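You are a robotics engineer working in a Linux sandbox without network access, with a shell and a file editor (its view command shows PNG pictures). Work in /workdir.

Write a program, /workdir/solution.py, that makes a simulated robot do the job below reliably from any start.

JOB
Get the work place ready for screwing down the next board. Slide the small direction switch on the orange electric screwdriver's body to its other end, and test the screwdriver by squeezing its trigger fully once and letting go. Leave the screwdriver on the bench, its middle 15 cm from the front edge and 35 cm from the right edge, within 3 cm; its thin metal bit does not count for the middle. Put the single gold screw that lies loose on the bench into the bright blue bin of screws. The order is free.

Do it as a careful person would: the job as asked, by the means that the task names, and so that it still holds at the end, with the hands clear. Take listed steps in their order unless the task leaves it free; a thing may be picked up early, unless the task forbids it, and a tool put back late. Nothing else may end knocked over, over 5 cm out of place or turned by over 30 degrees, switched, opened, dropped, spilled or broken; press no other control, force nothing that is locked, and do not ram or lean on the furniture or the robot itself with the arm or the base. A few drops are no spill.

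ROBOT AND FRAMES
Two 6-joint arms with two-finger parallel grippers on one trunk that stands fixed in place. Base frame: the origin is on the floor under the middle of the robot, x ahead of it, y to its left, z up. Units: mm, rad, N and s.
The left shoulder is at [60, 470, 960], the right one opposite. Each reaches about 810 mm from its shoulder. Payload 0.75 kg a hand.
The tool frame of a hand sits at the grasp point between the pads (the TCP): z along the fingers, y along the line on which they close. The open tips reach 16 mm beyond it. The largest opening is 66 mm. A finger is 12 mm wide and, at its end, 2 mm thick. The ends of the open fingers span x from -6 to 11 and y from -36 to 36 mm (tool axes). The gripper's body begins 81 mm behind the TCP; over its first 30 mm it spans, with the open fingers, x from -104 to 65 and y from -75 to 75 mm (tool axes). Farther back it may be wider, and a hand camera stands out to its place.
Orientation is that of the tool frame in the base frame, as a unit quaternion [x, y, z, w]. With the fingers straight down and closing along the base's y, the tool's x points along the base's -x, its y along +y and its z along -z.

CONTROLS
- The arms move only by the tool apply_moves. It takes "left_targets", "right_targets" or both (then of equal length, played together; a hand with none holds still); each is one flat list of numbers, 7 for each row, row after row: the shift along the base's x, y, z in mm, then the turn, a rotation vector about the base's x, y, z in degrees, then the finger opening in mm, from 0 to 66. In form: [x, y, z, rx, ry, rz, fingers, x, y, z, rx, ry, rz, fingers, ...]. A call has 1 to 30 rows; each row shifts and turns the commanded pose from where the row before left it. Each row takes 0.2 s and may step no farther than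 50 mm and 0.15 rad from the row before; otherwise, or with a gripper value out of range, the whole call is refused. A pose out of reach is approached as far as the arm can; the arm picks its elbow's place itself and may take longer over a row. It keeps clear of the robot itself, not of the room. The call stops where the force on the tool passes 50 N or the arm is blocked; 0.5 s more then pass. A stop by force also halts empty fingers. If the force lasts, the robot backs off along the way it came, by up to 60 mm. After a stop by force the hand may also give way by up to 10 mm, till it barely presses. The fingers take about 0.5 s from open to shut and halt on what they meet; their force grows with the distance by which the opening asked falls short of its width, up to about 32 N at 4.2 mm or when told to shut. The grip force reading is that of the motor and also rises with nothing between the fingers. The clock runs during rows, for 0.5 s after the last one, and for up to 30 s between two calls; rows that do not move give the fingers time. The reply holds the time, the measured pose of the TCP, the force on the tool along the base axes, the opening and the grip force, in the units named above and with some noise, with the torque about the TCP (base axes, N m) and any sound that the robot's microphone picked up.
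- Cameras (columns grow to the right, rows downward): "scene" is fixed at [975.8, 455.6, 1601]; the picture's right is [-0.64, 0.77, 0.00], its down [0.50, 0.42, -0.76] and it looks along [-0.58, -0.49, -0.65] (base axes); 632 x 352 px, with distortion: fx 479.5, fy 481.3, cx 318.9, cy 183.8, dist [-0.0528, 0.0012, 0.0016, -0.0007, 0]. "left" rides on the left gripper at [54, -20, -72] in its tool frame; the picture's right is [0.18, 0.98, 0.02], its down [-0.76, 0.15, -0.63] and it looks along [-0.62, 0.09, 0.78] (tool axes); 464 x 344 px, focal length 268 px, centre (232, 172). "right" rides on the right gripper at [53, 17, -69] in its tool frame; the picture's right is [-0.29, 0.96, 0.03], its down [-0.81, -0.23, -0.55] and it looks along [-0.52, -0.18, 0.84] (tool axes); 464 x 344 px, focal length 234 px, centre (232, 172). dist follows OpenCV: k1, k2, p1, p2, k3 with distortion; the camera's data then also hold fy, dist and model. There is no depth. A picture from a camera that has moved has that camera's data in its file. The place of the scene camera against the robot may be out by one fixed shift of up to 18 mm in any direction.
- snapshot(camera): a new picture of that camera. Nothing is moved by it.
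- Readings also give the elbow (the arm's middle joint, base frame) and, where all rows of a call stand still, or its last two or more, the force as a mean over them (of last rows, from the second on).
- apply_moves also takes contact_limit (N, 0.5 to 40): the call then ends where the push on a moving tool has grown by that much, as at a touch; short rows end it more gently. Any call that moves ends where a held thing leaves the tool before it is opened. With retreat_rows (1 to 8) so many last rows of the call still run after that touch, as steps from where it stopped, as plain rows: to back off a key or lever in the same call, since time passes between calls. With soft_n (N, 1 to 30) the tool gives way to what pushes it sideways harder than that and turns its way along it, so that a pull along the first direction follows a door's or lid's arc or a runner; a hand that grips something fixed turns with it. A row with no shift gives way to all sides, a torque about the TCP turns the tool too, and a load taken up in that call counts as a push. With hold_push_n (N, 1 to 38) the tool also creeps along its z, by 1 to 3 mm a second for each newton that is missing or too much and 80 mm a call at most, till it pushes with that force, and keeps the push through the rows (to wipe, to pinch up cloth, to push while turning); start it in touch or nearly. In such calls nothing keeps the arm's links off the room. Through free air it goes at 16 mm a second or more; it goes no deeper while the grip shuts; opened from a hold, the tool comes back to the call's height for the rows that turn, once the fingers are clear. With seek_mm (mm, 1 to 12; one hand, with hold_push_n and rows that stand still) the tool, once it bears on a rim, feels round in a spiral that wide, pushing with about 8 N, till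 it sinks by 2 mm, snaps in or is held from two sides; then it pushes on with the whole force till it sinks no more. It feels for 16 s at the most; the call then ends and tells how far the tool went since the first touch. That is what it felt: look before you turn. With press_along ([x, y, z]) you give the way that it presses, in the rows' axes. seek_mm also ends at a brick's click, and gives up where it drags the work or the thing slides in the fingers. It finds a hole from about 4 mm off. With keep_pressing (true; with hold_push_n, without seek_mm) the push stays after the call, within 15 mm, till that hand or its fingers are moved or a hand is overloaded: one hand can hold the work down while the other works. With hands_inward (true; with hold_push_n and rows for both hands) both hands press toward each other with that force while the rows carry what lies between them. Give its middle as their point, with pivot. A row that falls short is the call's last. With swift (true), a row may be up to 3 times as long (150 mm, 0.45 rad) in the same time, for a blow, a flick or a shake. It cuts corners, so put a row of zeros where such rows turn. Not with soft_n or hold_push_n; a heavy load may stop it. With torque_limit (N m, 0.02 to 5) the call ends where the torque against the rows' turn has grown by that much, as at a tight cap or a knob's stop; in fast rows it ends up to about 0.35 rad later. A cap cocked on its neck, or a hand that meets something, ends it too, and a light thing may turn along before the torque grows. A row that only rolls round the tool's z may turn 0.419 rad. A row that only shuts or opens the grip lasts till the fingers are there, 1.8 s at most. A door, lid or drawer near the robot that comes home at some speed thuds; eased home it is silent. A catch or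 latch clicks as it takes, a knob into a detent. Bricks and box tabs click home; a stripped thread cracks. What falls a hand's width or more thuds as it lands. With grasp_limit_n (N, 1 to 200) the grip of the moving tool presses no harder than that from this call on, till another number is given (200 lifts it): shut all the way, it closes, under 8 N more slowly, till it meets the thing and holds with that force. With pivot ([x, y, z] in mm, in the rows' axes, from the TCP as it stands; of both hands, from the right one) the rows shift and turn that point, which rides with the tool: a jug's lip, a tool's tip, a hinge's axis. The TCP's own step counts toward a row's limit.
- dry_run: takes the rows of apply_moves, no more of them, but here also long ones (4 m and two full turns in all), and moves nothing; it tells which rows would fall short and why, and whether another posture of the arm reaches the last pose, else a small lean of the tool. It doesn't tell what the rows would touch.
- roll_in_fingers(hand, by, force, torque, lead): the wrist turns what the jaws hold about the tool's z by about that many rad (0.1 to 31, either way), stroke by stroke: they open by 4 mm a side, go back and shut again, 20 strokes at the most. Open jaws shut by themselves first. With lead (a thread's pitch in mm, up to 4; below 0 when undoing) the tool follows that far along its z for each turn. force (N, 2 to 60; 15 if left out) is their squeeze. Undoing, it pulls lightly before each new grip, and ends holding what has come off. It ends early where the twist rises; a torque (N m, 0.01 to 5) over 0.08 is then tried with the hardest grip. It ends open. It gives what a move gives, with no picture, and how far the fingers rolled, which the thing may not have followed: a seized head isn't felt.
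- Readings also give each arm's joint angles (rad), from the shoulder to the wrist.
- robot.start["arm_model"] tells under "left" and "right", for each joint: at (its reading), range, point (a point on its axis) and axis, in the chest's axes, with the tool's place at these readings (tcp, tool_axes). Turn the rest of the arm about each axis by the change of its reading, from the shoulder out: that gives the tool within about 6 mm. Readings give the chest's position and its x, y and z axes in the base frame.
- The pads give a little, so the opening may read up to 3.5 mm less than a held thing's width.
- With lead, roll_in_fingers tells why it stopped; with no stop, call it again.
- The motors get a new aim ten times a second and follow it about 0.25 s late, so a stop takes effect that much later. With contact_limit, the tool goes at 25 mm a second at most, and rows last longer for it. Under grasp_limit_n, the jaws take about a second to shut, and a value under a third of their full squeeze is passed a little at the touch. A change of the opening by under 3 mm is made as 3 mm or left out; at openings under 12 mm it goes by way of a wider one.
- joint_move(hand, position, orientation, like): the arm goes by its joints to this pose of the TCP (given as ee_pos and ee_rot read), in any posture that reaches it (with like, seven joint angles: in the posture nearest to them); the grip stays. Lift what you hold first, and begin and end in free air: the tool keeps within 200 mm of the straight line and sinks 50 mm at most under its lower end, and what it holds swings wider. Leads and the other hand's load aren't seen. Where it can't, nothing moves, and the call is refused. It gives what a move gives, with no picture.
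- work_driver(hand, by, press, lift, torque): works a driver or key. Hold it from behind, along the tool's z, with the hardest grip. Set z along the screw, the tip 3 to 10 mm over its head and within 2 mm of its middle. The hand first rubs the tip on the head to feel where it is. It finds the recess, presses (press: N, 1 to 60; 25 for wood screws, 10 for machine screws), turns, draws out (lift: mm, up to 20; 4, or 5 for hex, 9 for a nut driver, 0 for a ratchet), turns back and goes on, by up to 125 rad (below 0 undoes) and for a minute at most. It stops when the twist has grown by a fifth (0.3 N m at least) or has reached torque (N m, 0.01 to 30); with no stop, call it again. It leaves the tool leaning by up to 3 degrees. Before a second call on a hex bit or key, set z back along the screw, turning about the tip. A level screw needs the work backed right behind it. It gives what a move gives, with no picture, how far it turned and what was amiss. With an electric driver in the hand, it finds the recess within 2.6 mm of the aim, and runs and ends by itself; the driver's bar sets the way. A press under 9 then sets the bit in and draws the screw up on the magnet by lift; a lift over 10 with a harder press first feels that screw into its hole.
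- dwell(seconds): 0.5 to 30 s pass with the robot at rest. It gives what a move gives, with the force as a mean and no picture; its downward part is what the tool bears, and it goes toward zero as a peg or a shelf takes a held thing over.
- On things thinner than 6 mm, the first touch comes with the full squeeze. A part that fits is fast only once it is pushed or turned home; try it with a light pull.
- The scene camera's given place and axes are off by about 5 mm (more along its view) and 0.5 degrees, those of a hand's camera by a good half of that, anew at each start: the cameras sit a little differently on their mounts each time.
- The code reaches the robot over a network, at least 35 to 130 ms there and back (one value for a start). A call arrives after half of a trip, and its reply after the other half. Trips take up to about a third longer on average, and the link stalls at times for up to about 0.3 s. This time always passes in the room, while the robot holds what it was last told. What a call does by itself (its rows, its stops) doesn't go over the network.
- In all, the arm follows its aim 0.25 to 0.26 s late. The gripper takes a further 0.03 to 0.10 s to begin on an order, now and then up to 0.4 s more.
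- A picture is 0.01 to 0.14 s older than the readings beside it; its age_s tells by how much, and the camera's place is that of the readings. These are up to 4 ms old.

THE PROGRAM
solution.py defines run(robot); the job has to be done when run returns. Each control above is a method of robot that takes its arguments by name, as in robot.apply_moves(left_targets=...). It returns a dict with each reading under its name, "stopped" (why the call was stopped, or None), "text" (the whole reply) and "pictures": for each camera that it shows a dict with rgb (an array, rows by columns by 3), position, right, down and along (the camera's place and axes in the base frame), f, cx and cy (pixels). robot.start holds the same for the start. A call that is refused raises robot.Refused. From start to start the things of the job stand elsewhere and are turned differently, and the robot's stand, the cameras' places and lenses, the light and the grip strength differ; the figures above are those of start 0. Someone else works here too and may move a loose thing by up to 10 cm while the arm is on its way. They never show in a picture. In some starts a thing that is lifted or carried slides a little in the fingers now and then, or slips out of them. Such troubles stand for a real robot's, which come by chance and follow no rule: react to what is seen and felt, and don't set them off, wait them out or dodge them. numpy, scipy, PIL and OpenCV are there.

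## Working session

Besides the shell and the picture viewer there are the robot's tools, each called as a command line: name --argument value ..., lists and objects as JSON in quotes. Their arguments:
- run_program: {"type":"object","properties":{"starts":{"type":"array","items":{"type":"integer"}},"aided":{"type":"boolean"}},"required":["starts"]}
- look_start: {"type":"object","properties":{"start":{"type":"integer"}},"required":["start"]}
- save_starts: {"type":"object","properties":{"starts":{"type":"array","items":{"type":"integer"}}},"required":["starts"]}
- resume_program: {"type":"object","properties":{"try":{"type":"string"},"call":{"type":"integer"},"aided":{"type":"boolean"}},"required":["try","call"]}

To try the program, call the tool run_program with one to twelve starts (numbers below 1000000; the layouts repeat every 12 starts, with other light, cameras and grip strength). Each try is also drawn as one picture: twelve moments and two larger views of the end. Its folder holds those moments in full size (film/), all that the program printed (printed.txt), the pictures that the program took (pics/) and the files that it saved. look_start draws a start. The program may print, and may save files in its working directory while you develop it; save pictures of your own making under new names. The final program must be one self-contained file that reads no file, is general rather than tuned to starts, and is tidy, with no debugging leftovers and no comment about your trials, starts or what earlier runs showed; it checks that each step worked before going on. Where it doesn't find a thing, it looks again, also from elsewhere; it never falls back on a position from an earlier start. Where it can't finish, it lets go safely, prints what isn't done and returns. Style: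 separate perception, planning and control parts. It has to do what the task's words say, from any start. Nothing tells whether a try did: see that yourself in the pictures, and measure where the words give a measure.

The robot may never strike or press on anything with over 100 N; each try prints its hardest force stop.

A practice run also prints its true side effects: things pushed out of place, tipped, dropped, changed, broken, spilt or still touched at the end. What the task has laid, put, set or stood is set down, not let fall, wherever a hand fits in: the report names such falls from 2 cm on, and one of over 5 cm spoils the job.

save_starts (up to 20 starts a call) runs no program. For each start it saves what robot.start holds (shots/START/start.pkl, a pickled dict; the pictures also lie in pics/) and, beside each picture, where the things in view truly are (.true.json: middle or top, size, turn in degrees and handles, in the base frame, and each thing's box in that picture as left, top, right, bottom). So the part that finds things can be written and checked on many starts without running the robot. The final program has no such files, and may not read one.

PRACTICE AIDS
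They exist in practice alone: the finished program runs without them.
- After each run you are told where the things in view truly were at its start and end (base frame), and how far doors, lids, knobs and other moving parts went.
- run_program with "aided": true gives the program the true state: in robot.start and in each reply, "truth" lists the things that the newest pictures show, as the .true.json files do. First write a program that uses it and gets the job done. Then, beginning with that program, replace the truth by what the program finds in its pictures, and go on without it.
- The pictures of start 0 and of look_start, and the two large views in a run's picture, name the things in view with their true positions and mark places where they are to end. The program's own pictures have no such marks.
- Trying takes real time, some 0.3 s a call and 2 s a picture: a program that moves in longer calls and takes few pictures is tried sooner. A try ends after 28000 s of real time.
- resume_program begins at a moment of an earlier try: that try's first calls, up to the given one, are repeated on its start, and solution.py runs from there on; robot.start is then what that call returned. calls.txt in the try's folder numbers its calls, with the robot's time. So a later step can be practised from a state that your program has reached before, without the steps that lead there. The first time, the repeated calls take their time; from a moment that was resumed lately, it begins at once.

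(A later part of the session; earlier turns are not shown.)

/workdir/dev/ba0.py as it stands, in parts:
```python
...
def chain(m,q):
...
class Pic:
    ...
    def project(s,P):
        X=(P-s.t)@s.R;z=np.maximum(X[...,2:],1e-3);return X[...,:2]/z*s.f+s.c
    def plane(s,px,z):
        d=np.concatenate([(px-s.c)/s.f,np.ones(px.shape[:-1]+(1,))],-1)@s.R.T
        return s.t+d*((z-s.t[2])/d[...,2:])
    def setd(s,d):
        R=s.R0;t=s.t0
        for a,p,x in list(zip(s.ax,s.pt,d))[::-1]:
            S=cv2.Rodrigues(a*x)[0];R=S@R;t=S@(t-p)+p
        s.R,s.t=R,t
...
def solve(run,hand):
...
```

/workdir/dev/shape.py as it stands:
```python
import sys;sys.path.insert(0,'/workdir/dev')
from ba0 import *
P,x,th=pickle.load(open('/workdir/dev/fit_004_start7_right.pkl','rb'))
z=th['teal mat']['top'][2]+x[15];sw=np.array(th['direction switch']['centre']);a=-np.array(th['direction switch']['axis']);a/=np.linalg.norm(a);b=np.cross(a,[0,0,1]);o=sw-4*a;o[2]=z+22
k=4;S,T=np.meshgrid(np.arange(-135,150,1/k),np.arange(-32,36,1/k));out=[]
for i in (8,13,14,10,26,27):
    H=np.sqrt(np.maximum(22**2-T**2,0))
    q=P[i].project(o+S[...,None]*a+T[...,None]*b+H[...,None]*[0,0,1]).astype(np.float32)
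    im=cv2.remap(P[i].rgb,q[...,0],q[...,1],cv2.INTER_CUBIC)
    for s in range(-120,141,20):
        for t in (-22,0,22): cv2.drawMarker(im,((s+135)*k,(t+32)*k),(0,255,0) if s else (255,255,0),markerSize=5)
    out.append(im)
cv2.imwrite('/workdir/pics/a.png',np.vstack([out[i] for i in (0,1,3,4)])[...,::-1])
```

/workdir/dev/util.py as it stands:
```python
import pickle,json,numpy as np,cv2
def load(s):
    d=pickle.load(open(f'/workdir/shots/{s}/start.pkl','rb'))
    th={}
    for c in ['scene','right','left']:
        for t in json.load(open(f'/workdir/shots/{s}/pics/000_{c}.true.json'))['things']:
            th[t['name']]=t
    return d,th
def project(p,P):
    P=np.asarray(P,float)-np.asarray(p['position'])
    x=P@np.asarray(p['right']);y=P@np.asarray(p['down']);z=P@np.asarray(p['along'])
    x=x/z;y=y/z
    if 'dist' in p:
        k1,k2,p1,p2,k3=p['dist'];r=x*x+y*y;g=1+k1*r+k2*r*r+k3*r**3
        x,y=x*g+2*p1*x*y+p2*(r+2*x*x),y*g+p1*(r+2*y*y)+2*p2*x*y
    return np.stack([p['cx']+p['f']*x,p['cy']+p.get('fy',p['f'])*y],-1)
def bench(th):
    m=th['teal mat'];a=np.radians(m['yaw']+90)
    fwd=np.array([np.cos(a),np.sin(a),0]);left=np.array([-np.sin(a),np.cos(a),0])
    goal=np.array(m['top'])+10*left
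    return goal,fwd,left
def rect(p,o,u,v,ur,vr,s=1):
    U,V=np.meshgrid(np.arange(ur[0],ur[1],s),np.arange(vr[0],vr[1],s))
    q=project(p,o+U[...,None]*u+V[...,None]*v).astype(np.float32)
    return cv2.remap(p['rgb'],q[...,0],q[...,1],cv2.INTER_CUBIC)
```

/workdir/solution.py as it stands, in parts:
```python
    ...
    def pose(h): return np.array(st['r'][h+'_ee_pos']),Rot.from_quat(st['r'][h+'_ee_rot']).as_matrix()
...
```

View /workdir/pics/a.png

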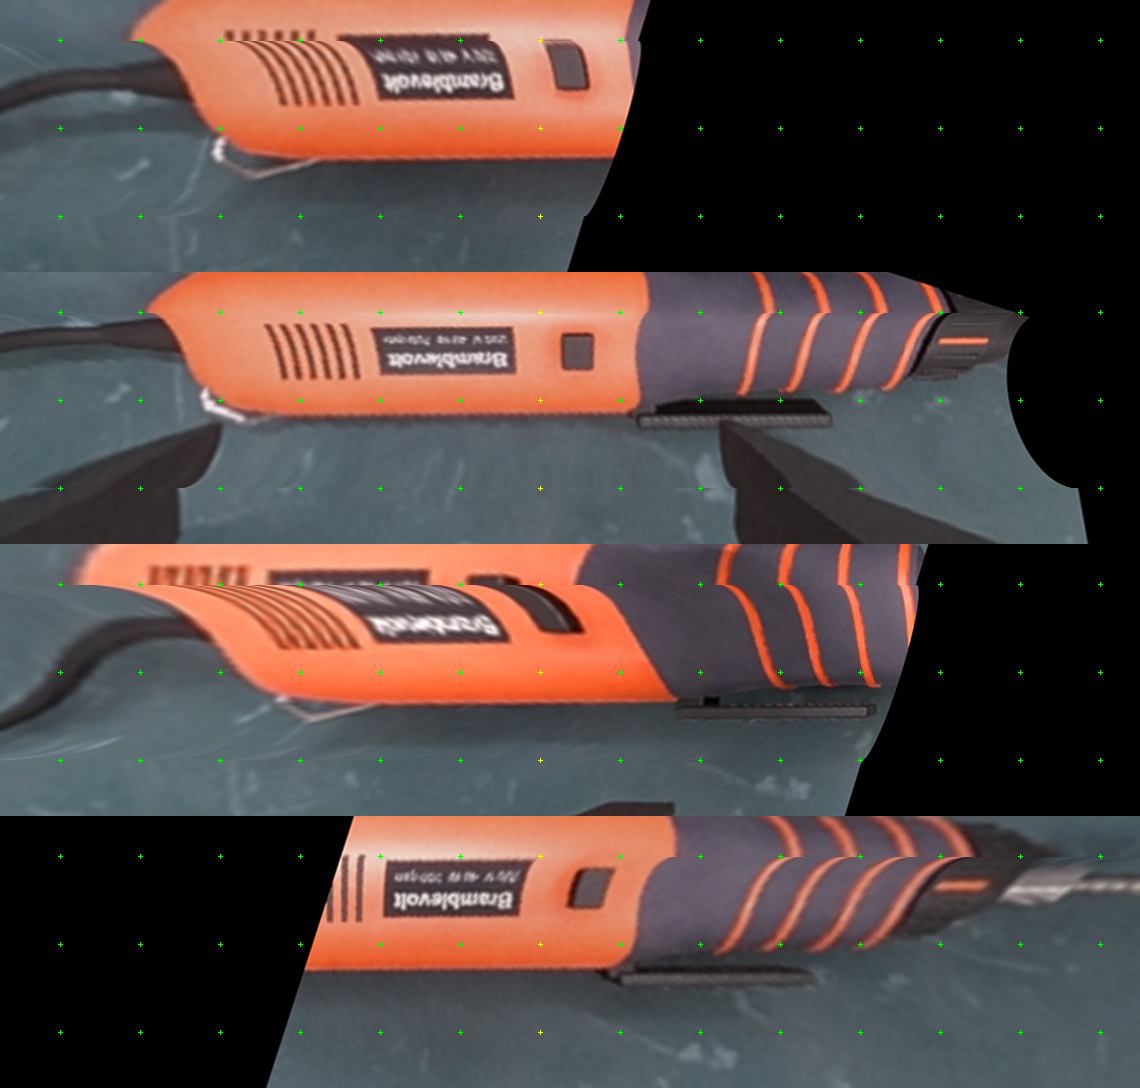

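```bash
cd /workdir; cat > dev/ba2.py <<'E'
import sys;sys.path.insert(0,'/workdir/dev')
from ba0 import *
from scipy import ndimage as ni
np.set_printoptions(precision=2,suppress=True,linewidth=200,floatmode='fixed',sign=' ')
def knob(p,sw):
    g=cv2.GaussianBlur(p.rgb,(0,0),.7).astype(float);o=(g[...,0]-g[...,2]>60)&(g[...,0]-g[...,1]>45)
    h=ni.binary_fill_holes(o)&~o;l,n=ni.label(h);best=None
    for i in range(1,n+1):
        y,x=np.nonzero(l==i);X=p.plane(np.c_[x,y].astype(float),sw[2]);e=np.ptp(X,axis=0)[:2]
        if 4<e.min() and e.max()<16 and np.linalg.norm(X.mean(0)-sw)<30: best=np.array([x.mean(),y.mean()])
    return best
for run in ('004_start0','004_start2','004_start7'):
  hand='right'
  P,D,cnt,th,M=pickle.load(open(f'/workdir/dev/ba_{run}_{hand}.pkl','rb'));z0=th['teal mat']['top'][2];sw=np.array(th['direction switch']['centre'])
  M=[(i,j,a[::4],c[::4]) for i,j,a,c in M[::2]];K=[knob(p,sw) for p in P]
  for lever in (1,.5,0):
    def setp(x):
        for p in P:
            d=x[:6].copy();e=np.array(p.r[hand+'_ee_pos'])
            for k,s in ((1,12),(2,13),(4,14)): d[k]+=x[s]*np.cross(e-p.pt[k],[0,0,-1])@p.ax[k]/400
            p.setd(np.radians(d));p.t=p.t+p.R@x[9:12]-(1-lever)*np.radians(d[3:])@np.cross(p.ax[3:],e-p.pt[3:]);p.R=p.R@cv2.Rodrigues(np.radians(x[6:9]))[0]
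    sig=np.array([.2,.3,.3,3,3,3,.3,.3,.3,2,2,3,.3,.3,.5,10])
    def res(x):
        setp(x);return np.concatenate([(P[j].project(P[i].plane(a,z0+x[15]))-c).ravel()/.5 for i,j,a,c in M]+[x/sig])
    x=np.zeros(16);x[:6]=np.degrees(D.mean(0))
    s=least_squares(res,x,loss='soft_l1');r=np.linalg.norm(s.fun[:-16].reshape(-1,2),axis=1)*.5;setp(s.x)
    f=lambda X:np.concatenate([p.project(X)-k for p,k in zip(P,K) if k is not None]);t=least_squares(f,sw,loss='soft_l1')
    print(run,lever,round(s.cost),s.x[:6],s.x[6:9],s.x[9:12],s.x[12:],'knob',t.x-sw,round(np.median(np.abs(t.fun)),2))
  pickle.dump((P,s.x,th,t.x),open(f'/workdir/dev/fit_{run}_{hand}.pkl','wb'))
E
python3 dev/ba2.py
```

```text
004_start0 1 587 [ 0.00 -0.07 -0.13  3.18 -0.83  5.54] [-0.10  0.06  0.10] [ 0.52 -1.67  2.12] [ 0.01  0.09  0.20 -1.48] knob [ 2.15 12.57 -2.69] 0.39
004_start0 0.5 805 [ 0.00  0.40 -0.30  3.37 -0.74  5.27] [-0.10 -0.32  0.74] [ 0.95 -0.91  0.84] [-0.27 -0.03  0.31 -0.20] knob [ 3.21  7.66 -0.63] 0.42
004_start0 0 1642 [-0.14  0.70 -0.32  3.54 -0.63  3.28] [-0.03 -1.66  2.89] [ 3.03 -0.36  0.00] [-0.49 -0.29  1.08  0.72] knob [ 5.22  1.06  1.02] 0.46
004_start2 1 400 [ 0.00  0.12 -0.16  2.78 -0.70 -2.66] [-0.13  0.29  0.29] [ 1.94 -3.65  0.69] [-0.01 -0.06  0.96 -3.54] knob [ 0.13  8.74 -2.65] 0.18
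004_start2 0.5 670 [ 0.00  0.44 -0.26  2.96 -0.59 -2.71] [-0.14  0.05  0.69] [ 2.19 -2.60 -0.89] [-0.21 -0.16  1.15 -1.90] knob [ 1.00  4.61 -0.88] 0.17
004_start2 0 1348 [-0.06  0.51 -0.15  3.13 -0.45 -2.40] [-0.14  0.01  0.87] [ 2.04 -1.39 -2.71] [-0.30 -0.46  1.74  0.43] knob [ 2.31 -0.65  1.69] 0.2
004_start7 1 416 [-0.00 -0.36  0.18  1.70  3.70  0.27] [ 0.07  0.23  0.06] [-1.77  5.13  3.09] [ 0.19 -0.15 -0.67  3.00] knob [-14.31   4.49   3.59] 0.19
004_start7 0.5 839 [ 0.05 -2.51  1.43  1.86  3.45  0.16] [ 0.02  0.08  0.31] [-1.71  4.86  2.94] [ 1.18  0.10 -0.92  3.76] knob [-12.46   3.33   3.92] 0.23
004_start7 0 1642 [ 0.05 -4.13  2.40  2.04  2.97  0.64] [-0.02  0.26  0.11] [-1.92  4.69  3.03] [ 1.94  0.70 -1.73  2.74] knob [-10.67   0.85   2.61] 0.46
```

```bash
cd /workdir; sed -i 's/for lever in (1,.5,0)/for lever in (1,)/' dev/ba2.py; python3 dev/ba2.py >/dev/null; sed -i "s/^P,x,th=/P,x,th,sw=/; s/sw=np.array(th\['direction switch'\]\['centre'\]);//; s/o\[2\]=z+22/o[2]=z+22;print(sw[2]-z)/" dev/shape.py; python3 dev/shape.py
```

```text
46.592485058590455
```

View /workdir/pics/a.png

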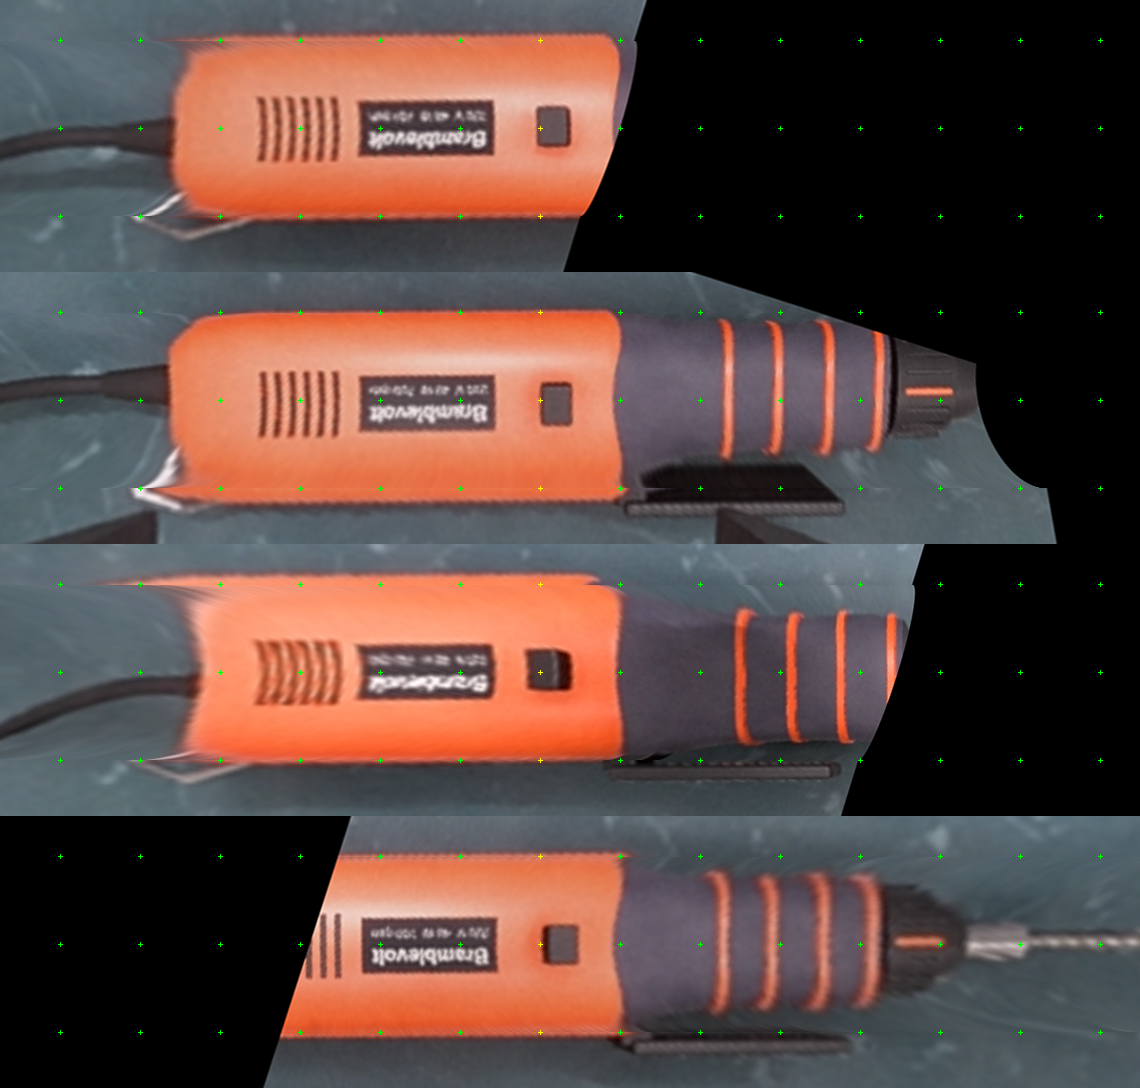

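```bash
mkdir -p /workdir/src; cd /workdir/src; cat > 10_geometry.py <<'E'
"""Gets the work place ready: loose screw into the blue bin; screwdriver switched over,
tested and laid at its place.

Parts: geometry, perception, planning, control, and the job that ties them together.
Units are mm, rad and N in the base frame. A hand's "tip" is the point midway between the
ends of its fingers.
"""
from dataclasses import dataclass, replace
from itertools import combinations, product

import cv2
import numpy as np
from scipy import ndimage
from scipy.optimize import least_squares
from scipy.spatial.transform import Rotation

FROM_FRONT, FROM_RIGHT = 150.0, 350.0   # where the screwdriver's middle is to end

UP = np.array([0.0, 0.0, 1.0])
FINGERS_DOWN = np.diag([-1.0, 1.0, -1.0])
TIP = np.array([3.3, 0.0, 16.0])        # in the tool frame
WIDE_OPEN = 66.0


class StepFailed(Exception):
    """A step of the job could not be finished; the message says why."""


# ======================================================================== geometry

def turn(vector):
    """Rotation matrix of a rotation vector."""
    return cv2.Rodrigues(np.asarray(vector, float))[0]


def turn_vector(matrix):
    return Rotation.from_matrix(matrix).as_rotvec()


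def unit(vector):
    return vector / np.linalg.norm(vector, axis=-1, keepdims=True)


def heading(angle):
    """Level unit vector at this angle from the base's x."""
    return np.array([np.cos(angle), np.sin(angle), 0.0])


def bearing(vector):
    return float(np.arctan2(vector[1], vector[0]))


def wrap(angle, period=2 * np.pi):
    return (angle + period / 2) % period - period / 2


def at_height(point, z):
    return np.array([point[0], point[1], z], float)


def level_distance(a, b):
    return float(np.hypot(a[0] - b[0], a[1] - b[1]))


def finger_section(rise):
    """A finger's extent this far above its end: (least x, most x, thickness), tool axes."""
    return -1.5 - 0.36 * rise, 8.1 + 0.2 * rise, 2.5 + 0.45 * rise


class Chain:
    """Kinematics of one arm."""

    def __init__(self, start, side):
        model = start["arm_model"][side]
        chest, axes = np.array(start["chest position"]), np.array(start["chest axes"])
        self.moving = [i for i, (low, high) in enumerate(model["range"]) if high > low]
        self.rest = np.array(model["at"])[self.moving]
        self.axes = unit(np.array(model["axis"])[self.moving] @ axes)
        self.points = np.array(model["point"])[self.moving] @ axes + chest
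        self.tcp = np.array(model["tcp"]) @ axes + chest
        self.tool = Rotation.from_matrix((np.array(model["tool_axes"]) @ axes).T).as_matrix()
        self.shoulder, elbow, wrist = self.points[[1, 2, 4]]
        self.span = np.linalg.norm(elbow - self.shoulder) + np.linalg.norm(wrist - elbow)
        self.hand_length = np.linalg.norm(self.tcp - wrist) + TIP[2]

    def forward(self, angles):
        """(TCP, tool axes, joint axes, joint points) at these joint angles."""
        rot, shift, axes, points = np.eye(3), np.zeros(3), [], []
        for axis, point, change in zip(self.axes, self.points, angles - self.rest):
            axes.append(rot @ axis)
            points.append(rot @ point + shift)
            joint = turn(axes[-1] * change)
            rot, shift = joint @ rot, joint @ (shift - points[-1]) + points[-1]
        return rot @ self.tcp + shift, rot @ self.tool, np.array(axes), np.array(points)

    def inverse(self, tcp, tool, angles):
        """Joint angles near the given ones that give this tool pose."""
        for _ in range(60):
            here, rot, axes, points = self.forward(angles)
            miss = np.r_[(tcp - here) / 300, turn_vector(tool @ rot.T)]
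            if np.abs(miss).max() < 1e-5:
                break
            slope = np.r_[np.cross(axes, here - points).T / 300, axes.T]
            step = np.linalg.solve(slope.T @ slope + 1e-4 * np.eye(6), slope.T @ miss)
            angles = angles + step / max(1.0, np.abs(step).max() / 0.25)
        return angles


class Posture:
    """What one reply says about one arm."""

    def __init__(self, reply, side, chain):
        self.tcp = np.array(reply[side + "_ee_pos"], float)
        self.tool = Rotation.from_quat(reply[side + "_ee_rot"]).as_matrix()
        self.angles = np.array(reply[side + "_joint angles"])[chain.moving]
        self.axes, self.points = chain.forward(self.angles)[2:]
        self.opening = float(reply[side + "_opening"])
        self.force = np.array(reply.get(side + "_mean force", reply[side + "_force"]), float)

    def corrected(self, offsets):
        """(TCP, tool axes) when the joints truly stand these angles from their readings."""
        tcp, tool = self.tcp, self.tool
        for axis, point, offset in zip(self.axes[::-1], self.points[::-1], offsets[::-1]):
            joint = turn(axis * offset)
            tcp, tool = joint @ (tcp - point) + point, joint @ tool
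        return tcp, tool


class View:
    """A picture with the place of its camera. `clear` marks pixels free of own fingers."""

    def __init__(self, picture, posture=None):
        self.rgb = np.ascontiguousarray(picture["rgb"], np.uint8)
        self.focal = np.array([picture["f"], picture.get("fy", picture["f"])], float)
        self.centre = np.array([picture["cx"], picture["cy"]], float) - 0.5
        self.barrel = float(picture["dist"][0]) if "dist" in picture else 0.0
        self.place = np.array(picture["position"], float)
        self.axes = Rotation.from_matrix(
            np.column_stack([picture[name] for name in ("right", "down", "along")])).as_matrix()
        self.posture = posture
        self.clear = np.ones(self.rgb.shape[:2], bool)

    def project(self, points):
        local = (points - self.place) @ self.axes
        flat = local[..., :2] / np.maximum(local[..., 2:], 1.0)
        if self.barrel:
            flat = flat * (1 + self.barrel * np.minimum((flat ** 2).sum(-1, keepdims=True), 2.0))
        return flat * self.focal + self.centre

    def rays(self, pixels):
        flat = (np.asarray(pixels, float) - self.centre) / self.focal
        flat = flat / (1 + self.barrel * (flat ** 2).sum(-1, keepdims=True))
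        return unit(flat @ self.axes[:, :2].T + self.axes[:, 2])

    def on_level(self, pixels, z):
        """Where these pixels' rays meet the level plane at height z."""
        rays = self.rays(pixels)
        return self.place + rays * (z - self.place[2]) / np.minimum(rays[..., 2:], -1e-3)

    def sample(self, image, points):
        """Values of an image of this view at a grid of points; 0 outside the picture."""
        pixels = np.clip(self.project(points), -9, 9999).astype(np.float32)
        return cv2.remap(image.astype(np.float32), pixels[..., 0], pixels[..., 1], cv2.INTER_LINEAR)

    def sees(self, points):
        return self.sample(self.clear, points) > 0.99


E
cat > 20_calibration.py <<'E'
# ======================================================================== perception

def finger_outline(opening):
    """The three edges that outline each finger's end, as point pairs in the tool frame."""
    (far, near, thick), (far_up, near_up, thick_up) = finger_section(0), finger_section(20)
    y, z = opening / 2, TIP[2]
    edges = np.array([[[near, y + thick, z], [near_up, y + thick_up, z - 20]],
                      [[far, y, z], [near, y, z]],
                      [[far_up, y + 2, z - 20], [far, y, z]]])
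    return np.concatenate([edges, edges[:, ::-1] * [1, -1, 1]])


def measure_mount_shift(view):
    """How far a hand camera sits from its given place (tool axes), judged by where it sees
    the finger ends. None if they do not stand out from what is behind them."""
    posture = view.posture
    outline = finger_outline(posture.opening)
    light = cv2.GaussianBlur(np.minimum(view.rgb.max(2), 130).astype(np.float32), (0, 0), 0.8)

    def stations(shift):
        ends = view.project((outline - shift) @ posture.tool.T + posture.tcp)
        run = ends[:, 1:] - ends[:, :1]
        points = ends[:, :1] + np.linspace(0.15, 0.85, 10)[:, None] * run
        return points.reshape(-1, 2), np.repeat(unit(run[:, 0, ::-1] * [1, -1]), 10, axis=0)

    def contrast(points, outward):
        outside, inside = (ndimage.map_coordinates(light, [p[..., 1], p[..., 0]], order=1)
                           for p in (points + outward, points - outward))
        return outside - inside

    def fit_of(shift):
        points, normals = stations(shift)
        return np.minimum(contrast(points, 2.5 * normals), 40).mean()

    to_tool = posture.tool.T @ view.axes
    trials = product(np.arange(-7, 7.1, 1.0), np.arange(-7, 7.1, 1.0), np.arange(-9, 9.1, 3.0))
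    shift = max((to_tool @ trial for trial in trials), key=fit_of)
    for width in (5, 3):
        points, normals = stations(shift)
        probes = points + np.arange(-width, width + 0.1, 0.25)[:, None, None] * normals
        strength = contrast(probes, normals)
        edge, sharp = probes[strength.argmax(0), np.arange(len(points))], strength.max(0) > 8

        def misses(trial):
            return ((edge - stations(trial)[0]) * normals).sum(1)[sharp]

        shift = least_squares(lambda s: np.r_[misses(s) / 0.5, s / 6], shift, loss="soft_l1").x
    return shift if (np.abs(misses(shift)) < 1).sum() > 0.8 * len(points) else None


def finger_free_pixels(view, tcp, tool):
    covered = np.zeros(view.rgb.shape[:2], np.uint8)
    for sign in (-1, 1):
        corners = []
        for rise in (0, 80):
            far, near, thick = finger_section(rise)
            corners += [[x, sign * (view.posture.opening / 2 + y), TIP[2] - rise]
                        for x in (far, near) for y in (0, thick)]
        pixels = view.project(np.array(corners) @ tool.T + tcp)
        cv2.fillConvexPoly(covered, cv2.convexHull(np.round(pixels).astype(np.int32)), 1)
    return cv2.dilate(covered, np.ones((7, 7), np.uint8)) == 0


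def level_grid(centre, half, pitch=1.0):
    """Square grid of points on a level plane; columns run along x, rows along y."""
    x, y = np.meshgrid(*[np.arange(-half, half + pitch / 2, pitch)] * 2)
    return centre + np.stack([x, y, np.zeros_like(x)], -1)


def bench_texture(view, grid):
    """The bench top's fine pattern on a grid, and where the view shows it well."""
    hsv = cv2.cvtColor(cv2.GaussianBlur(view.rgb, (0, 0), 1.2), cv2.COLOR_RGB2HSV)
    things = ndimage.binary_dilation((hsv[..., 2] < 45) | (hsv[..., 1] > 150), iterations=4)
    usable = view.sample(view.clear & ~things, grid) > 0.99
    usable &= unit(view.place - grid)[..., 2] > 0.55
    shade = view.sample(np.log(view.rgb.mean(2) + 10), grid)
    weight = cv2.GaussianBlur(usable.astype(np.float32), (0, 0), 5) + 1e-4
    ground = cv2.GaussianBlur(shade * usable, (0, 0), 5) / weight
    return cv2.GaussianBlur((shade - ground) * usable, (0, 0), 1.2), usable


def match_textures(first, second, search, half=13):
    """Grid cells (column, row) in each of two textures that show the same spots."""
    both = ndimage.minimum_filter(first[1] & second[1], 2 * half + 1)
    reach, found = half + search, []
    for row, column in product(range(reach, len(both) - reach, 20), repeat=2):
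        if not both[row, column]:
            continue
        patch = first[0][row - half:row + half + 1, column - half:column + half + 1]
        area = second[0][row - reach:row + reach + 1, column - reach:column + reach + 1]
        score = cv2.matchTemplate(area, patch, cv2.TM_CCOEFF_NORMED)
        _, best, _, (i, j) = cv2.minMaxLoc(score)
        if best < 0.6 or min(i, j) == 0 or max(i, j) == 2 * search:
            continue
        before, after = score[[j, j - 1], [i - 1, i]], score[[j, j + 1], [i + 1, i]]
        shift = np.array([i, j]) - search + (after - before) / (4 * best - 2 * (after + before) + 1e-6)
        score[max(j - 3, 0):j + 4, max(i - 3, 0):i + 4] = 0
        if score.max() < best - 0.12:
            found.append(np.r_[column, row, shift + [column, row]])
    if len(found) < 6:
        return None
    here, there = np.array(found)[:, :2].copy(), np.array(found)[:, 2:].copy()
    agree = cv2.estimateAffine2D(here, there, ransacReprojThreshold=1 + search / 15)[1][:, 0] > 0
    return (here[agree], there[agree]) if agree.sum() >= 6 else None


class Calibration:
    """Where a hand and its camera truly are for given readings, and how high the bench is.

    The finger ends in the pictures fix the camera on the hand. The bench top's pattern, seen
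    from several postures, fixes the joints' offsets, the camera's twist and the bench's height.
    """

    # Expected size of: six joint offsets, camera twist, what is left of the camera's shift.
    SPREAD = np.r_[np.radians([0.1, 0.3, 0.3, 3, 3, 3, 0.3, 0.3, 0.3]), 0.3, 0.3, 0.4]

    def __init__(self, view, bench_guess):
        posture = view.posture
        self.mount_place = (view.place - posture.tcp) @ posture.tool
        self.mount_axes = posture.tool.T @ view.axes
        self.mount_shifts = []
        self.errors = np.zeros(len(self.SPREAD))
        self.bench_z = bench_guess

    @property
    def offsets(self):
        return self.errors[:6]

    def learn_mount(self, view):
        """Takes a view that still has its given place."""
        shift = measure_mount_shift(view)
        if shift is not None:
            self.mount_shifts.append(shift)

    def aim(self, view):
        """Gives the view its true place and axes."""
        tcp, tool = view.posture.corrected(self.offsets)
        twist = turn(self.errors[6:9])
        shift = np.median(self.mount_shifts, axis=0) if self.mount_shifts else 0.0
        mount = twist @ (self.mount_place + shift + self.errors[9:] - TIP) + TIP
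        view.place, view.axes = tcp + tool @ mount, tool @ twist @ self.mount_axes

    def adopt(self, view):
        self.aim(view)
        view.clear = finger_free_pixels(view, *view.posture.corrected(self.offsets))
        return view

    def fit(self, views, centre):
        """Fits to views of the bench round `centre`; True if they then agree well."""
        for search in (36, 10, 4):
            pairs = self._pairs([self.adopt(view) for view in views], centre, search)
            if len(pairs) < 3:
                return False
            slack = 0.1 * search

            def cost(values):
                miss = self._misses(values, views, pairs)
                size = np.linalg.norm(miss, axis=1, keepdims=True) + 1e-9
                tamed = miss / size * np.sqrt(np.log1p((size / slack) ** 2))
                return np.r_[tamed.ravel(), values[:-1] / self.SPREAD]

            best = least_squares(cost, np.r_[self.errors, self.bench_z],
                                 x_scale=np.r_[self.SPREAD, 10], max_nfev=25).x
            miss = np.linalg.norm(self._misses(best, views, pairs), axis=1)
        return bool(self.mount_shifts) and (miss < 0.7).sum() > max(120, 0.6 * len(miss))

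    def _pairs(self, views, centre, search):
        grid = level_grid(at_height(centre, self.bench_z), 340)
        textures = [bench_texture(view, grid) for view in views]
        pairs = []
        for i, j in combinations(range(len(views)), 2):
            cells = match_textures(textures[i], textures[j], search)
            if cells is not None:
                here, there = (grid[0, 0] + np.c_[c, np.zeros(len(c))] for c in cells)
                pairs.append((views[i], views[i].project(here), views[j], views[j].project(there)))
        return pairs

    def _misses(self, values, views, pairs):
        self.errors, self.bench_z = values[:-1].copy(), float(values[-1])
        for view in views:
            self.aim(view)
        return np.concatenate([second.project(first.on_level(here, self.bench_z)) - there
                               for first, here, second, there in pairs])


E
cat > 30_driver.py <<'E'
@dataclass
class Bench:
    """The bench's front right corner, and the angle of the way from its front to its back."""
    corner: np.ndarray
    angle: float

    def point(self, from_front, from_right):
        return (self.corner + from_front * heading(self.angle)
                + from_right * heading(self.angle + np.pi / 2))

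    def distances(self, points):
        """(from the front edge, from the right edge)"""
        away = points - self.corner
        return away @ heading(self.angle), away @ heading(self.angle + np.pi / 2)


def trim_points(view, z):
    """Points at bench height on thin bright lines, like the trim on the bench's edges."""
    light = cv2.GaussianBlur(view.rgb.min(2).astype(np.float32), (0, 0), 0.7)
    ridge = cv2.morphologyEx(light, cv2.MORPH_TOPHAT, np.ones((7, 7), np.uint8))
    crest = (ridge > 22) & (ridge > 0.7 * ndimage.maximum_filter(ridge, 3)) & view.clear
    points = view.on_level(np.argwhere(crest)[:, ::-1], z)
    return points[np.linalg.norm(points - view.place, axis=1) < 800]


def longest_line(point_sets, origin, angles):
    """The line best covered by the views' points among those that lie behind `origin` along
    one of these normals: (angle of the normal, offset along it, mm covered in all views)."""
    best = (0.0, 0.0, 0.0)
    offsets, stretches = np.arange(-900, -20, 2.0), np.arange(-800, 801, 8.0)
    for angle in angles:
        cover = np.zeros(len(offsets) - 1)
        for points in point_sets:
            away = points - origin
            hits = np.histogram2d(away @ heading(angle), away @ heading(angle + np.pi / 2),
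                                  (offsets, stretches))[0] > 0
            cover += 4.0 * (hits.sum(1) + ndimage.maximum_filter1d(hits, 3, axis=0).sum(1))
        cover -= ndimage.percentile_filter(cover, 75, 31)
        if cover.max() > best[2]:
            best = (angle, offsets[cover.argmax()] + 1, cover.max())
    return best


def find_bench(views, inside):
    """Finds the front and right edges from a point on the bench top; None if not seen."""
    point_sets = [trim_points(view, inside[2]) for view in views]
    angle, front, cover = longest_line(point_sets, inside, np.radians(np.arange(-25, 25.1, 0.25)))
    if cover < 300:
        return None
    depths = [(points - inside) @ heading(angle) - front for points in point_sets]
    behind = [points[(depth > 10) & (depth < 330)] for points, depth in zip(point_sets, depths)]
    _, right, cover = longest_line(behind, inside, angle + np.radians(np.arange(89, 91.1, 0.25)))
    bench = Bench(inside + front * heading(angle) + right * heading(angle + np.pi / 2), angle)
    on_front = np.concatenate([p[np.abs(d) < 4] for p, d in zip(point_sets, depths)])
    along = bench.distances(on_front)[1]
    within, beyond = ((along > 0) & (along < 80)).sum(), ((along < -10) & (along > -90)).sum()
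    return bench if cover > 120 and within > 10 + 2 * beyond else None


@dataclass
class Driver:
    """The screwdriver lying on the bench. Stations run from its middle toward its bit."""
    middle: np.ndarray
    angle: float
    knob: float = None      # station of the direction switch's knob, if seen
    roll: float = 0.0       # of the knob from straight up, toward the trigger's side

    RADIUS = 22.3
    ORANGE_REAR, ORANGE_FRONT = -95.0, 20.0
    KNOB_MID_TRAVEL, KNOB_TRAVEL, KNOB_LENGTH = -0.5, 9.0, 7.0
    TRIGGER_END = 62.0

    @property
    def along(self):
        return heading(self.angle)

    @property
    def across(self):
        return heading(self.angle - np.pi / 2)

    def point(self, station, radius=0.0, roll=0.0):
        station, radius, roll = (np.asarray(v, float)[..., None] for v in (station, radius, roll))
        return (self.middle + station * self.along
                + radius * (np.cos(roll) * UP + np.sin(roll) * self.across))


def orangeness(rgb):
    """High on the screwdriver's red-orange; low on grey, and on yellower or pinker things."""
    red, green, blue = cv2.split(cv2.GaussianBlur(rgb.astype(np.float32), (0, 0), 0.7))
    return (red - green - 0.3 * np.maximum(green - blue, 0) - 2 * np.maximum(blue - green, 0)) / (red + 25)


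def orange_blobs(view):
    """Masks of the orange patches in a view, the largest first."""
    mask = (orangeness(view.rgb) > 0.16) & (view.rgb[..., 0] > 90) & view.clear
    labels, _ = ndimage.label(ndimage.binary_opening(ndimage.binary_fill_holes(mask), iterations=2))
    sizes = np.bincount(labels.ravel())[1:]
    return [labels == i + 1 for i in np.argsort(-sizes)[:6] if sizes[i] > 120]


def guess_driver(view, bench_z):
    """Rough pose from an orange patch of the body's shape with a dark grip at one end."""
    best, best_score = None, 0.0
    for blob in orange_blobs(view):
        points = view.on_level(np.argwhere(blob)[:, ::-1], bench_z + 1.3 * Driver.RADIUS)
        (x, y), sides, degrees = cv2.minAreaRect(points[:, :2].astype(np.float32))
        hull = cv2.convexHull(np.argwhere(blob).astype(np.int32))
        if not (70 < max(sides) < 230 and 28 < min(sides) < 90 and blob.sum() > 0.8 * cv2.contourArea(hull)):
            continue
        centre = np.array([x, y, bench_z + Driver.RADIUS])
        axis = np.radians(degrees + (90 if sides[0] < sides[1] else 0))
        for angle in (wrap(axis), wrap(axis + np.pi)):
            front = min(max(sides), Driver.ORANGE_FRONT - Driver.ORANGE_REAR) / 2
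            driver = Driver(centre + (front - Driver.ORANGE_FRONT) * heading(angle), angle)
            grip = driver.point(np.arange(38.0, 92)[None], 17, np.linspace(-0.5, 0.5, 5)[:, None])
            rings = view.sample(orangeness(view.rgb), grip).mean(0)
            score = np.ptp(rings) / (1 + abs(np.log(max(sides) / min(sides) / 2.5)))
            if score > max(best_score, 0.04):
                best, best_score = driver, score
    return best


def fit_driver(view, guess):
    """Exact pose from the outline of the orange body; None if it is not near the guess."""
    core = guess.point(np.arange(-70.0, 15, 3)[None], Driver.RADIUS, np.linspace(-1, 1, 9)[:, None])
    blob = max(orange_blobs(view), key=lambda b: view.sample(b, core).sum(), default=None)
    if blob is None:
        return None
    free = ndimage.binary_erosion(view.clear, iterations=3)
    rim = ndimage.binary_dilation(blob) & ~ndimage.binary_erosion(blob) & free
    rays = view.rays(np.argwhere(rim)[:, ::-1])

    def posed(values):
        return Driver(guess.middle + [values[0], values[1], 0], guess.angle + values[2] / 50)

    def passes(values):
        """For each ray: its offset from the axis, its station there and where it meets the skin."""
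        driver = posed(values)
        eye, slope = view.place - driver.middle, rays @ driver.along
        offset = unit(np.cross(rays, driver.along)) @ eye
        nearest = (slope * (eye @ driver.along) - rays @ eye) / (1 - slope ** 2)
        inside = np.sqrt(np.maximum(Driver.RADIUS ** 2 - offset ** 2, 0) / (1 - slope ** 2))
        station = eye @ driver.along + nearest * slope
        return offset, station, station - inside * slope

    values = np.array([0.0, 0.0, 0.0, Driver.RADIUS])
    for gate in (14, 8, 4, 3):
        offset, station, skin = passes(values)
        flank = (np.abs(np.abs(offset) - values[3]) < gate) & (station > -75) & (station < 14 - gate)
        front = (np.abs(offset) < 14) & (np.abs(skin - Driver.ORANGE_FRONT) < 2 * gate)
        if min((flank & (offset > 0)).sum(), (flank & (offset < 0)).sum(), 2 * front.sum()) < 24:
            return None

        def misses(trial):
            offset, _, skin = passes(trial)
            return np.r_[np.abs(offset[flank]) - trial[3], skin[front] - Driver.ORANGE_FRONT,
                         trial[3] - Driver.RADIUS]

        values = least_squares(misses, values, loss="soft_l1").x
    if abs(values[3] - Driver.RADIUS) > 3 or (flank | front).mean() < 0.4:
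        return None
    return with_knob(view, posed(values))


def with_knob(view, driver):
    """Adds where the switch's dark knob sits on the body, if the view shows it."""
    pitch, radius = 0.25, Driver.RADIUS + 2.5
    stations, rolls = np.arange(-14, 16, pitch), np.arange(-26, 26, pitch) / radius
    skin = driver.point(stations[None], radius, rolls[:, None])
    red = view.sample(view.rgb[..., 0], skin)
    seen = view.sees(skin)
    if seen.mean() < 0.3:
        return driver
    pattern = np.ones((64, 46), np.float32)
    pattern[12:52, 6:34] = 0
    score = cv2.matchTemplate(red, pattern, cv2.TM_CCOEFF_NORMED)
    score[cv2.matchTemplate(np.float32(~seen), np.ones_like(pattern), cv2.TM_CCORR) > 0.5] = 0
    _, best, _, (column, row) = cv2.minMaxLoc(score)
    if best < 0.65:
        return driver
    return replace(driver, knob=stations[column + 20] - pitch / 2, roll=rolls[row + 32])


E
cat > /workdir/dev/t1.py <<'E'
import pickle,time,glob,sys
exec(''.join(open(f).read() for f in sorted(glob.glob('/workdir/src/[1-3]*.py'))))
np.set_printoptions(precision=2,suppress=True,linewidth=200,floatmode='fixed',sign=' ')
for run in ('004_start0','004_start2','004_start7'):
  L=pickle.load(open(f'/workdir/runs/{run}/log.pkl','rb'));th={t['name']:t for r in L for t in r['truth']}
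  for h in('right','left'):
    ch=Chain(L[0],h);V=[View(r['pictures'][h],Posture(r,h,ch)) for r in L if h in r['pictures']]
    sel=[V[i] for i in ((0,1,2,5,8,13) if h=='right' else (0,1,2,4,5,7))]
    c=np.array(th['electric screwdriver' if h=='right' else 'thin stray screw']['centre'])
    cal=Calibration(V[0],750);t=time.time()
    for v in sel: cal.learn_mount(v)
    t1=time.time()-t;ok=cal.fit(sel,c)
    print(run,h,ok,len(cal.mount_shifts),np.std(cal.mount_shifts,0),np.degrees(cal.errors[:9]),cal.errors[9:],round(cal.bench_z-th['teal mat']['top'][2],1),round(t1,1),round(time.time()-t,1))
    if h=='right':
        t=time.time();b=find_bench(sel,at_height(c,cal.bench_z));R=[]
        for v in V:
            cal.adopt(v);g=guess_driver(v,cal.bench_z);d=fit_driver(v,g) if g else None
            d2=fit_driver(v,Driver(at_height(c,cal.bench_z+22.3),np.radians(th['electric screwdriver']['yaw']+180))) if not R else fit_driver(v,R[0])
            print('G' if g else '-','F' if d else '-','P' if d2 else '-','K' if d2 and d2.knob is not None else '-',sep='',end=' ')
            if d or d2: R.append(d2 or d)
        A=np.array([np.r_[d.middle[:2],np.degrees(d.angle),np.nan if d.knob is None else d.knob,np.degrees(d.roll)] for d in R]);print('\n',np.nanmean(A,0),np.nanstd(A,0),np.nanmax(np.abs(A-np.nanmean(A,0)),0))
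        m=th['teal mat'];tb=Bench(np.array(m['top']),np.radians(m['yaw']+90))
        print('bench',b and (np.degrees(b.angle),np.array(b.distances(np.r_[np.nanmean(A,0)[:2],0]))),np.array(tb.distances(c))+[150,340])
E
python3 /workdir/dev/t1.py
```

```text
004_start0 right True 6 [ 0.19  0.16  0.11] [-0.00 -0.13  0.27  3.05 -1.06  5.98 -0.18 -0.08 -0.29] [-0.06  0.35 -0.54] -0.6 0.4 3.2
GFP- ---- GFPK ---- --P- ---- ---- GFP- GFP- ---- GFP- GF-- GFP- GFPK GFPK GFPK GF-- GF-- GFP- --P- GFPK G--- GF-- --P- GF-- ---- GFPK GFPK GFPK GFPK GFPK GFPK GFPK 
 [ 556.40 -320.20   53.09    3.60   -0.47] [  1.39  28.98  70.97   0.43   0.60] [   2.86   52.98  145.71    1.23    1.27]
bench (np.float64(-2.75), array([ 166.08,  302.65])) [ 168.76  325.96]
004_start0 left True 6 [ 0.22  0.24  0.61] [-0.00 -0.55  0.28 -0.15  1.03 -1.44 -0.27 -0.42  0.03] [ 0.21  0.46 -0.18] 4.9 0.5 2.8
004_start2 right True 4 [ 0.06  0.05  0.09] [-0.00 -0.30  0.56  2.80 -1.18 -2.74 -0.25 -0.19  0.15] [-0.19  0.29 -0.59] 0.0 0.5 3.1
GFPK G-P- G--- --P- --P- GFPK GFP- GFPK GFP- --P- GFPK GFPK GFP- GFP- GFPK GFPK GFPK GFP- GFPK GFPK GFPK GFPK GFPK GFPK --PK GFPK G--- GFPK ---- GFPK GFPK GFPK GFPK 
 [ 498.89 -309.97   86.79    4.76   -0.85] [ 0.61  4.29  0.17  1.16  1.10] [  2.04  13.80   0.48   2.87   2.58]
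bench (np.float64(-3.5), array([ 167.52,  270.82])) [ 169.71  273.21]
004_start2 left True 6 [ 0.10  0.19  0.16] [ 0.00 -0.24 -0.12  1.33 -0.39  0.85  0.08  0.10 -0.00] [ 0.30 -0.64 -0.00] 2.2 0.4 2.6
004_start7 right True 6 [ 0.17  0.09  0.09] [ 0.00  0.07 -1.15  1.62  4.67 -0.14 -0.36 -0.03  0.30] [-0.29  0.45 -0.05] 4.5 0.4 2.6
G--- G--- G--- ---- GF-- ---- ---- --P- GFP- GFP- GFP- GFP- GFP- GFP- GFP- GFP- GFP- GFP- GFP- GF-- GFP- GFP- GFP- GFP- GFP- GFP- GF-- GFP- ---- GFP- GF-- GFP- GFP- 
 [ 421.16 -197.18  -65.85    3.79   -0.11] [  1.59  23.39  57.43   0.24   0.51] [   5.27   64.97  159.07    0.33    2.20]
bench (np.float64(3.25), array([ 198.87,  371.53])) [ 200.01  434.51]
004_start7 left False 6 [ 0.10  0.20  0.16] [ 0.00  0.22  0.19 -3.15 -2.00 -3.24  0.15  0.27  0.11] [-0.17  0.05  0.21] -1.9 0.5 2.7
```

```bash
cd /workdir; cat > dev/t2.py <<'E'
import pickle,time,glob,sys
sys.path.insert(0,'/workdir/dev')
from util import load
exec(''.join(open(f).read() for f in sorted(glob.glob('/workdir/src/[1-3]*.py'))))
out=[]
for s in range(40):
    d,th=load(s);v=View(d['pictures']['right']);q=np.round(v.project(np.array(th['electric screwdriver']['centre']))).astype(int)+100
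    o=orangeness(v.rgb);o=cv2.applyColorMap(np.clip(o*400,0,255).astype(np.uint8),cv2.COLORMAP_JET)[...,::-1]
    cr=lambda im:np.pad(im,((100,100),(100,100),(0,0)))[q[1]-28:q[1]+36,q[0]-100:q[0]+90]
    out.append(np.vstack([cr(v.rgb),cr(o)]))
cv2.imwrite('/workdir/pics/a.png',np.vstack([np.hstack(out[i:i+8]) for i in range(0,40,8)])[...,::-1])
E
python3 dev/t2.py
```

```text
(no output)
```

View /workdir/pics/a.png

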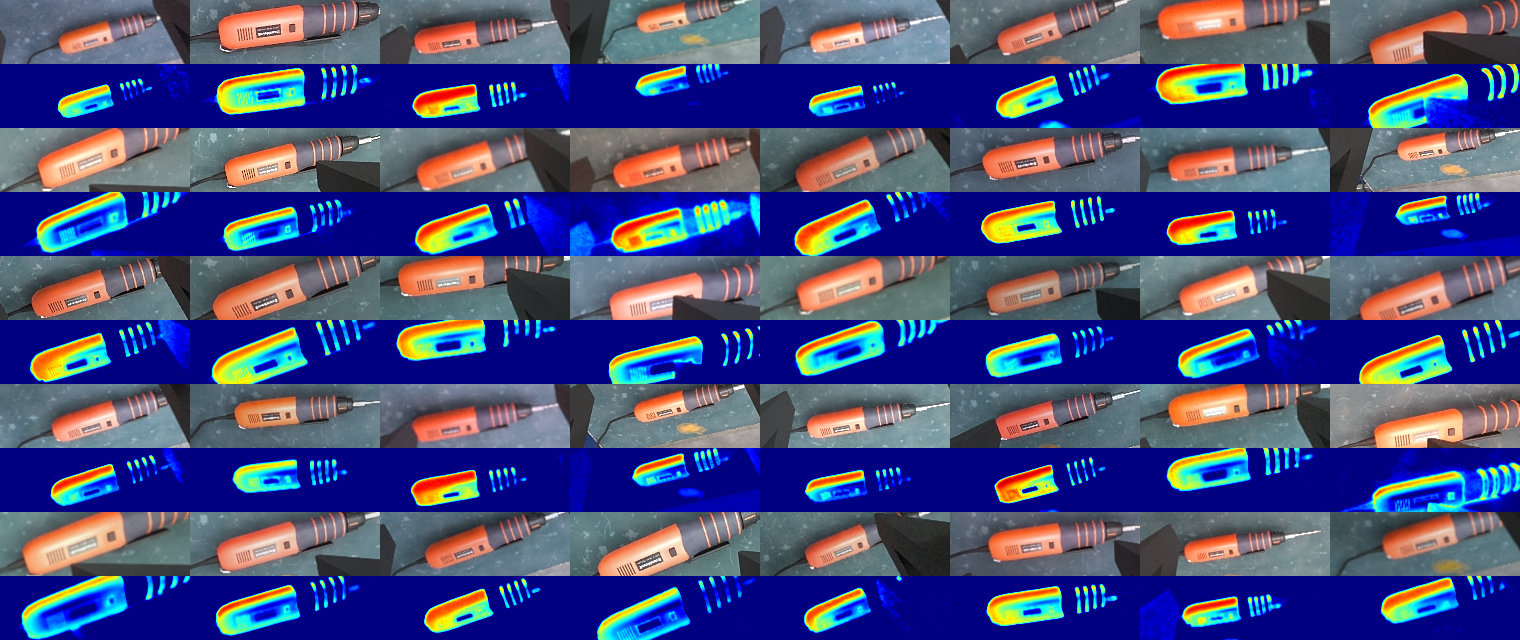

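```bash
cd /workdir; python3 - <<'E'
s=open('src/30_driver.py').read()
a=s.index("def orangeness");b=s.index("def fit_driver")
s=s[:a]+'''def redness(view):
    return cv2.GaussianBlur(view.rgb.astype(np.float32) @ np.float32([1, -0.8, -0.2]), (0, 0), 0.7)


def orange_blobs(view):
    """Masks of the orange patches in a view, the largest first."""
    mask = ndimage.binary_fill_holes((redness(view) > 42) & view.clear)
    labels, _ = ndimage.label(ndimage.binary_opening(mask, iterations=2))
    sizes = np.bincount(labels.ravel())[1:]
    return [labels == i + 1 for i in np.argsort(-sizes)[:8] if sizes[i] > 120]


def ring_contrast(view, driver):
    """How clearly the grip's thin orange rings show where this pose has them."""
    grip = driver.point(np.arange(36.0, 94)[None], 17, np.linspace(-0.4, 0.4, 5)[:, None])
    profile = view.sample(redness(view), grip).mean(0)[view.sees(grip).all(0)]
    if len(profile) < 25:
        return 0.0
    return float(np.percentile(ndimage.white_tophat(profile, 11), 85))


def guess_driver(view, bench_z):
    """Rough pose from an orange patch of the body's shape with a ringed grip at one end."""
    best, best_score = None, 6.0
    for blob in orange_blobs(view):
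        points = view.on_level(np.argwhere(blob)[:, ::-1], bench_z + Driver.RADIUS)
        (x, y), sides, degrees = cv2.minAreaRect(points[:, :2].astype(np.float32))
        solid = blob.sum() > 0.8 * cv2.contourArea(cv2.convexHull(np.argwhere(blob).astype(np.int32)))
        if not (solid and 80 < max(sides) < 240 and 32 < min(sides) < 90):
            continue
        axis = np.radians(degrees + (90 if sides[0] < sides[1] else 0))
        for angle in (wrap(axis), wrap(axis + np.pi)):
            centred, stations = Driver(np.array([x, y, points[0, 2]]), angle), np.arange(130.0)
            on_body = view.sample(blob, centred.point(stations[None], Driver.RADIUS))[0] > 0.5
            driver = Driver(centred.point((stations * on_body).max() - Driver.ORANGE_FRONT), angle)
            score = ring_contrast(view, driver)
            if score > best_score:
                best, best_score = driver, score
    return best


'''+s[b:]
open('src/30_driver.py','w').write(s)
E
python3 dev/t1.py | grep -v left; cat > dev/t2.py <<'E'
import pickle,time,glob,sys
sys.path.insert(0,'/workdir/dev')
from util import load
exec(''.join(open(f).read() for f in sorted(glob.glob('/workdir/src/[1-3]*.py'))))
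for s in range(40):
    d,th=load(s);t=th['electric screwdriver'];o=str(s)
    for c in ('scene','right'):
        v=View(d['pictures'][c]);g=guess_driver(v,780)
        o+=' '+(str(np.r_[(g.middle-t['centre'])[:2],np.degrees(wrap(g.angle-np.radians(t['yaw']+180))),ring_contrast(v,g)].astype(int).tolist()).replace(' ','') if g else '-')
    print(o,end=' | ')
E
python3 dev/t2.py
```

```text
004_start0 right True 6 [ 0.19  0.16  0.11] [-0.00 -0.13  0.27  3.05 -1.06  5.98 -0.18 -0.08 -0.29] [-0.06  0.35 -0.54] -0.6 0.5 3.3
GFPK ---- GFPK GFPK --P- ---- ---- --P- ---- ---- --P- ---- ---- GFPK --PK --PK ---- ---- ---- --P- --PK --P- ---- --P- ---- ---- GFPK GFPK GFPK --PK --PK --PK --PK 
 [ 557.33 -301.04   87.68    3.68   -0.55] [ 0.84  7.90  0.27  0.48  0.59] [  2.34  27.25   0.86   1.30   1.18]
bench (np.float64(-2.75), array([ 166.09,  321.83])) [ 168.76  325.96]
004_start2 right True 4 [ 0.06  0.05  0.09] [-0.00 -0.30  0.56  2.80 -1.18 -2.74 -0.25 -0.19  0.15] [-0.19  0.29 -0.59] 0.0 0.5 3.5
GFPK --P- GFPK --P- --PK --PK --P- GFPK GFP- --P- GFPK GFPK GFPK GFPK GFPK GFPK GFPK GFP- GFPK --PK GFPK GFPK GFPK --PK GFPK GFPK ---- GFPK ---- GFPK GFPK GFPK GFPK 
 [ 498.87 -308.86   86.78    4.66   -0.80] [ 0.61  4.00  0.13  1.14  0.96] [  1.74  12.47   0.52   3.97   2.53]
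bench (np.float64(-3.5), array([ 167.44,  271.93])) [ 169.71  273.21]
004_start7 right True 6 [ 0.17  0.09  0.09] [ 0.00  0.07 -1.15  1.62  4.67 -0.14 -0.36 -0.03  0.30] [-0.29  0.45 -0.05] 4.5 0.5 2.9
---- ---- ---- ---- ---- ---- ---- ---- ---- ---- GF-- --PK --PK GFPK GFPK GFPK --PK --P- GFPK --PK GFPK --PK --PK --PK --PK GFPK GFPK GFPK ---- GFPK G--- GFPK GFPK 
 [ 417.57 -133.13   93.26    4.55   -0.94] [ 0.63  0.40  0.06  0.81  1.00] [ 1.67  0.85  0.14  2.58  2.67]
bench (np.float64(3.25), array([ 198.93,  435.68])) [ 200.01  434.51]
0 [-7,-15,-1,9] [15,2,7,15] | 1 - [-5,-4,0,32] | 2 - [10,-26,0,32] | 3 - [-38,26,0,25] | 4 [1,2,0,8] - | 5 - [-5,-3,2,29] | 6 [-6,-8,0,10] [-22,-11,-5,55] | 7 - - | 8 [-17,6,0,17] [-7,5,1,46] | 9 - [0,-15,-2,31] | 10 - [7,-2,1,22] | 11 - [12,1,1,41] | 12 - [2,0,8,25] | 13 - [-4,-4,0,43] | 14 [-21,-13,0,12] [6,-32,0,27] | 15 - - | 16 [-6,-4,0,21] [0,-11,1,36] | 17 [-8,-7,0,13] [0,-6,2,40] | 18 [-13,-16,0,10] [-22,-16,-6,35] | 19 [-4,-21,1,16] - | 20 [-3,0,0,25] [-10,-1,1,49] | 21 - - | 22 [-12,-13,0,14] - | 23 [-8,-18,-1,11] [12,-3,2,44] | 24 - - | 25 - [-3,-8,0,27] | 26 [-31,-14,-1,6] [14,-27,0,26] | 27 - - | 28 [-3,-8,0,20] - | 29 [-16,-2,0,13] [3,-8,2,39] | 30 - [-19,-9,-6,49] | 31 [-3,-22,0,24] - | 32 [-16,1,0,28] [-10,-3,1,50] | 33 - [-8,-16,-2,30] | 34 [-15,-9,0,8] [3,-4,1,33] | 35 [-8,-4,0,18] - | 36 [-16,-7,-1,12] - | 37 [501,357,-176,10] [-2,-2,0,32] | 38 - [10,-27,0,24] | 39 - [-15,16,-1,25] | 
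```

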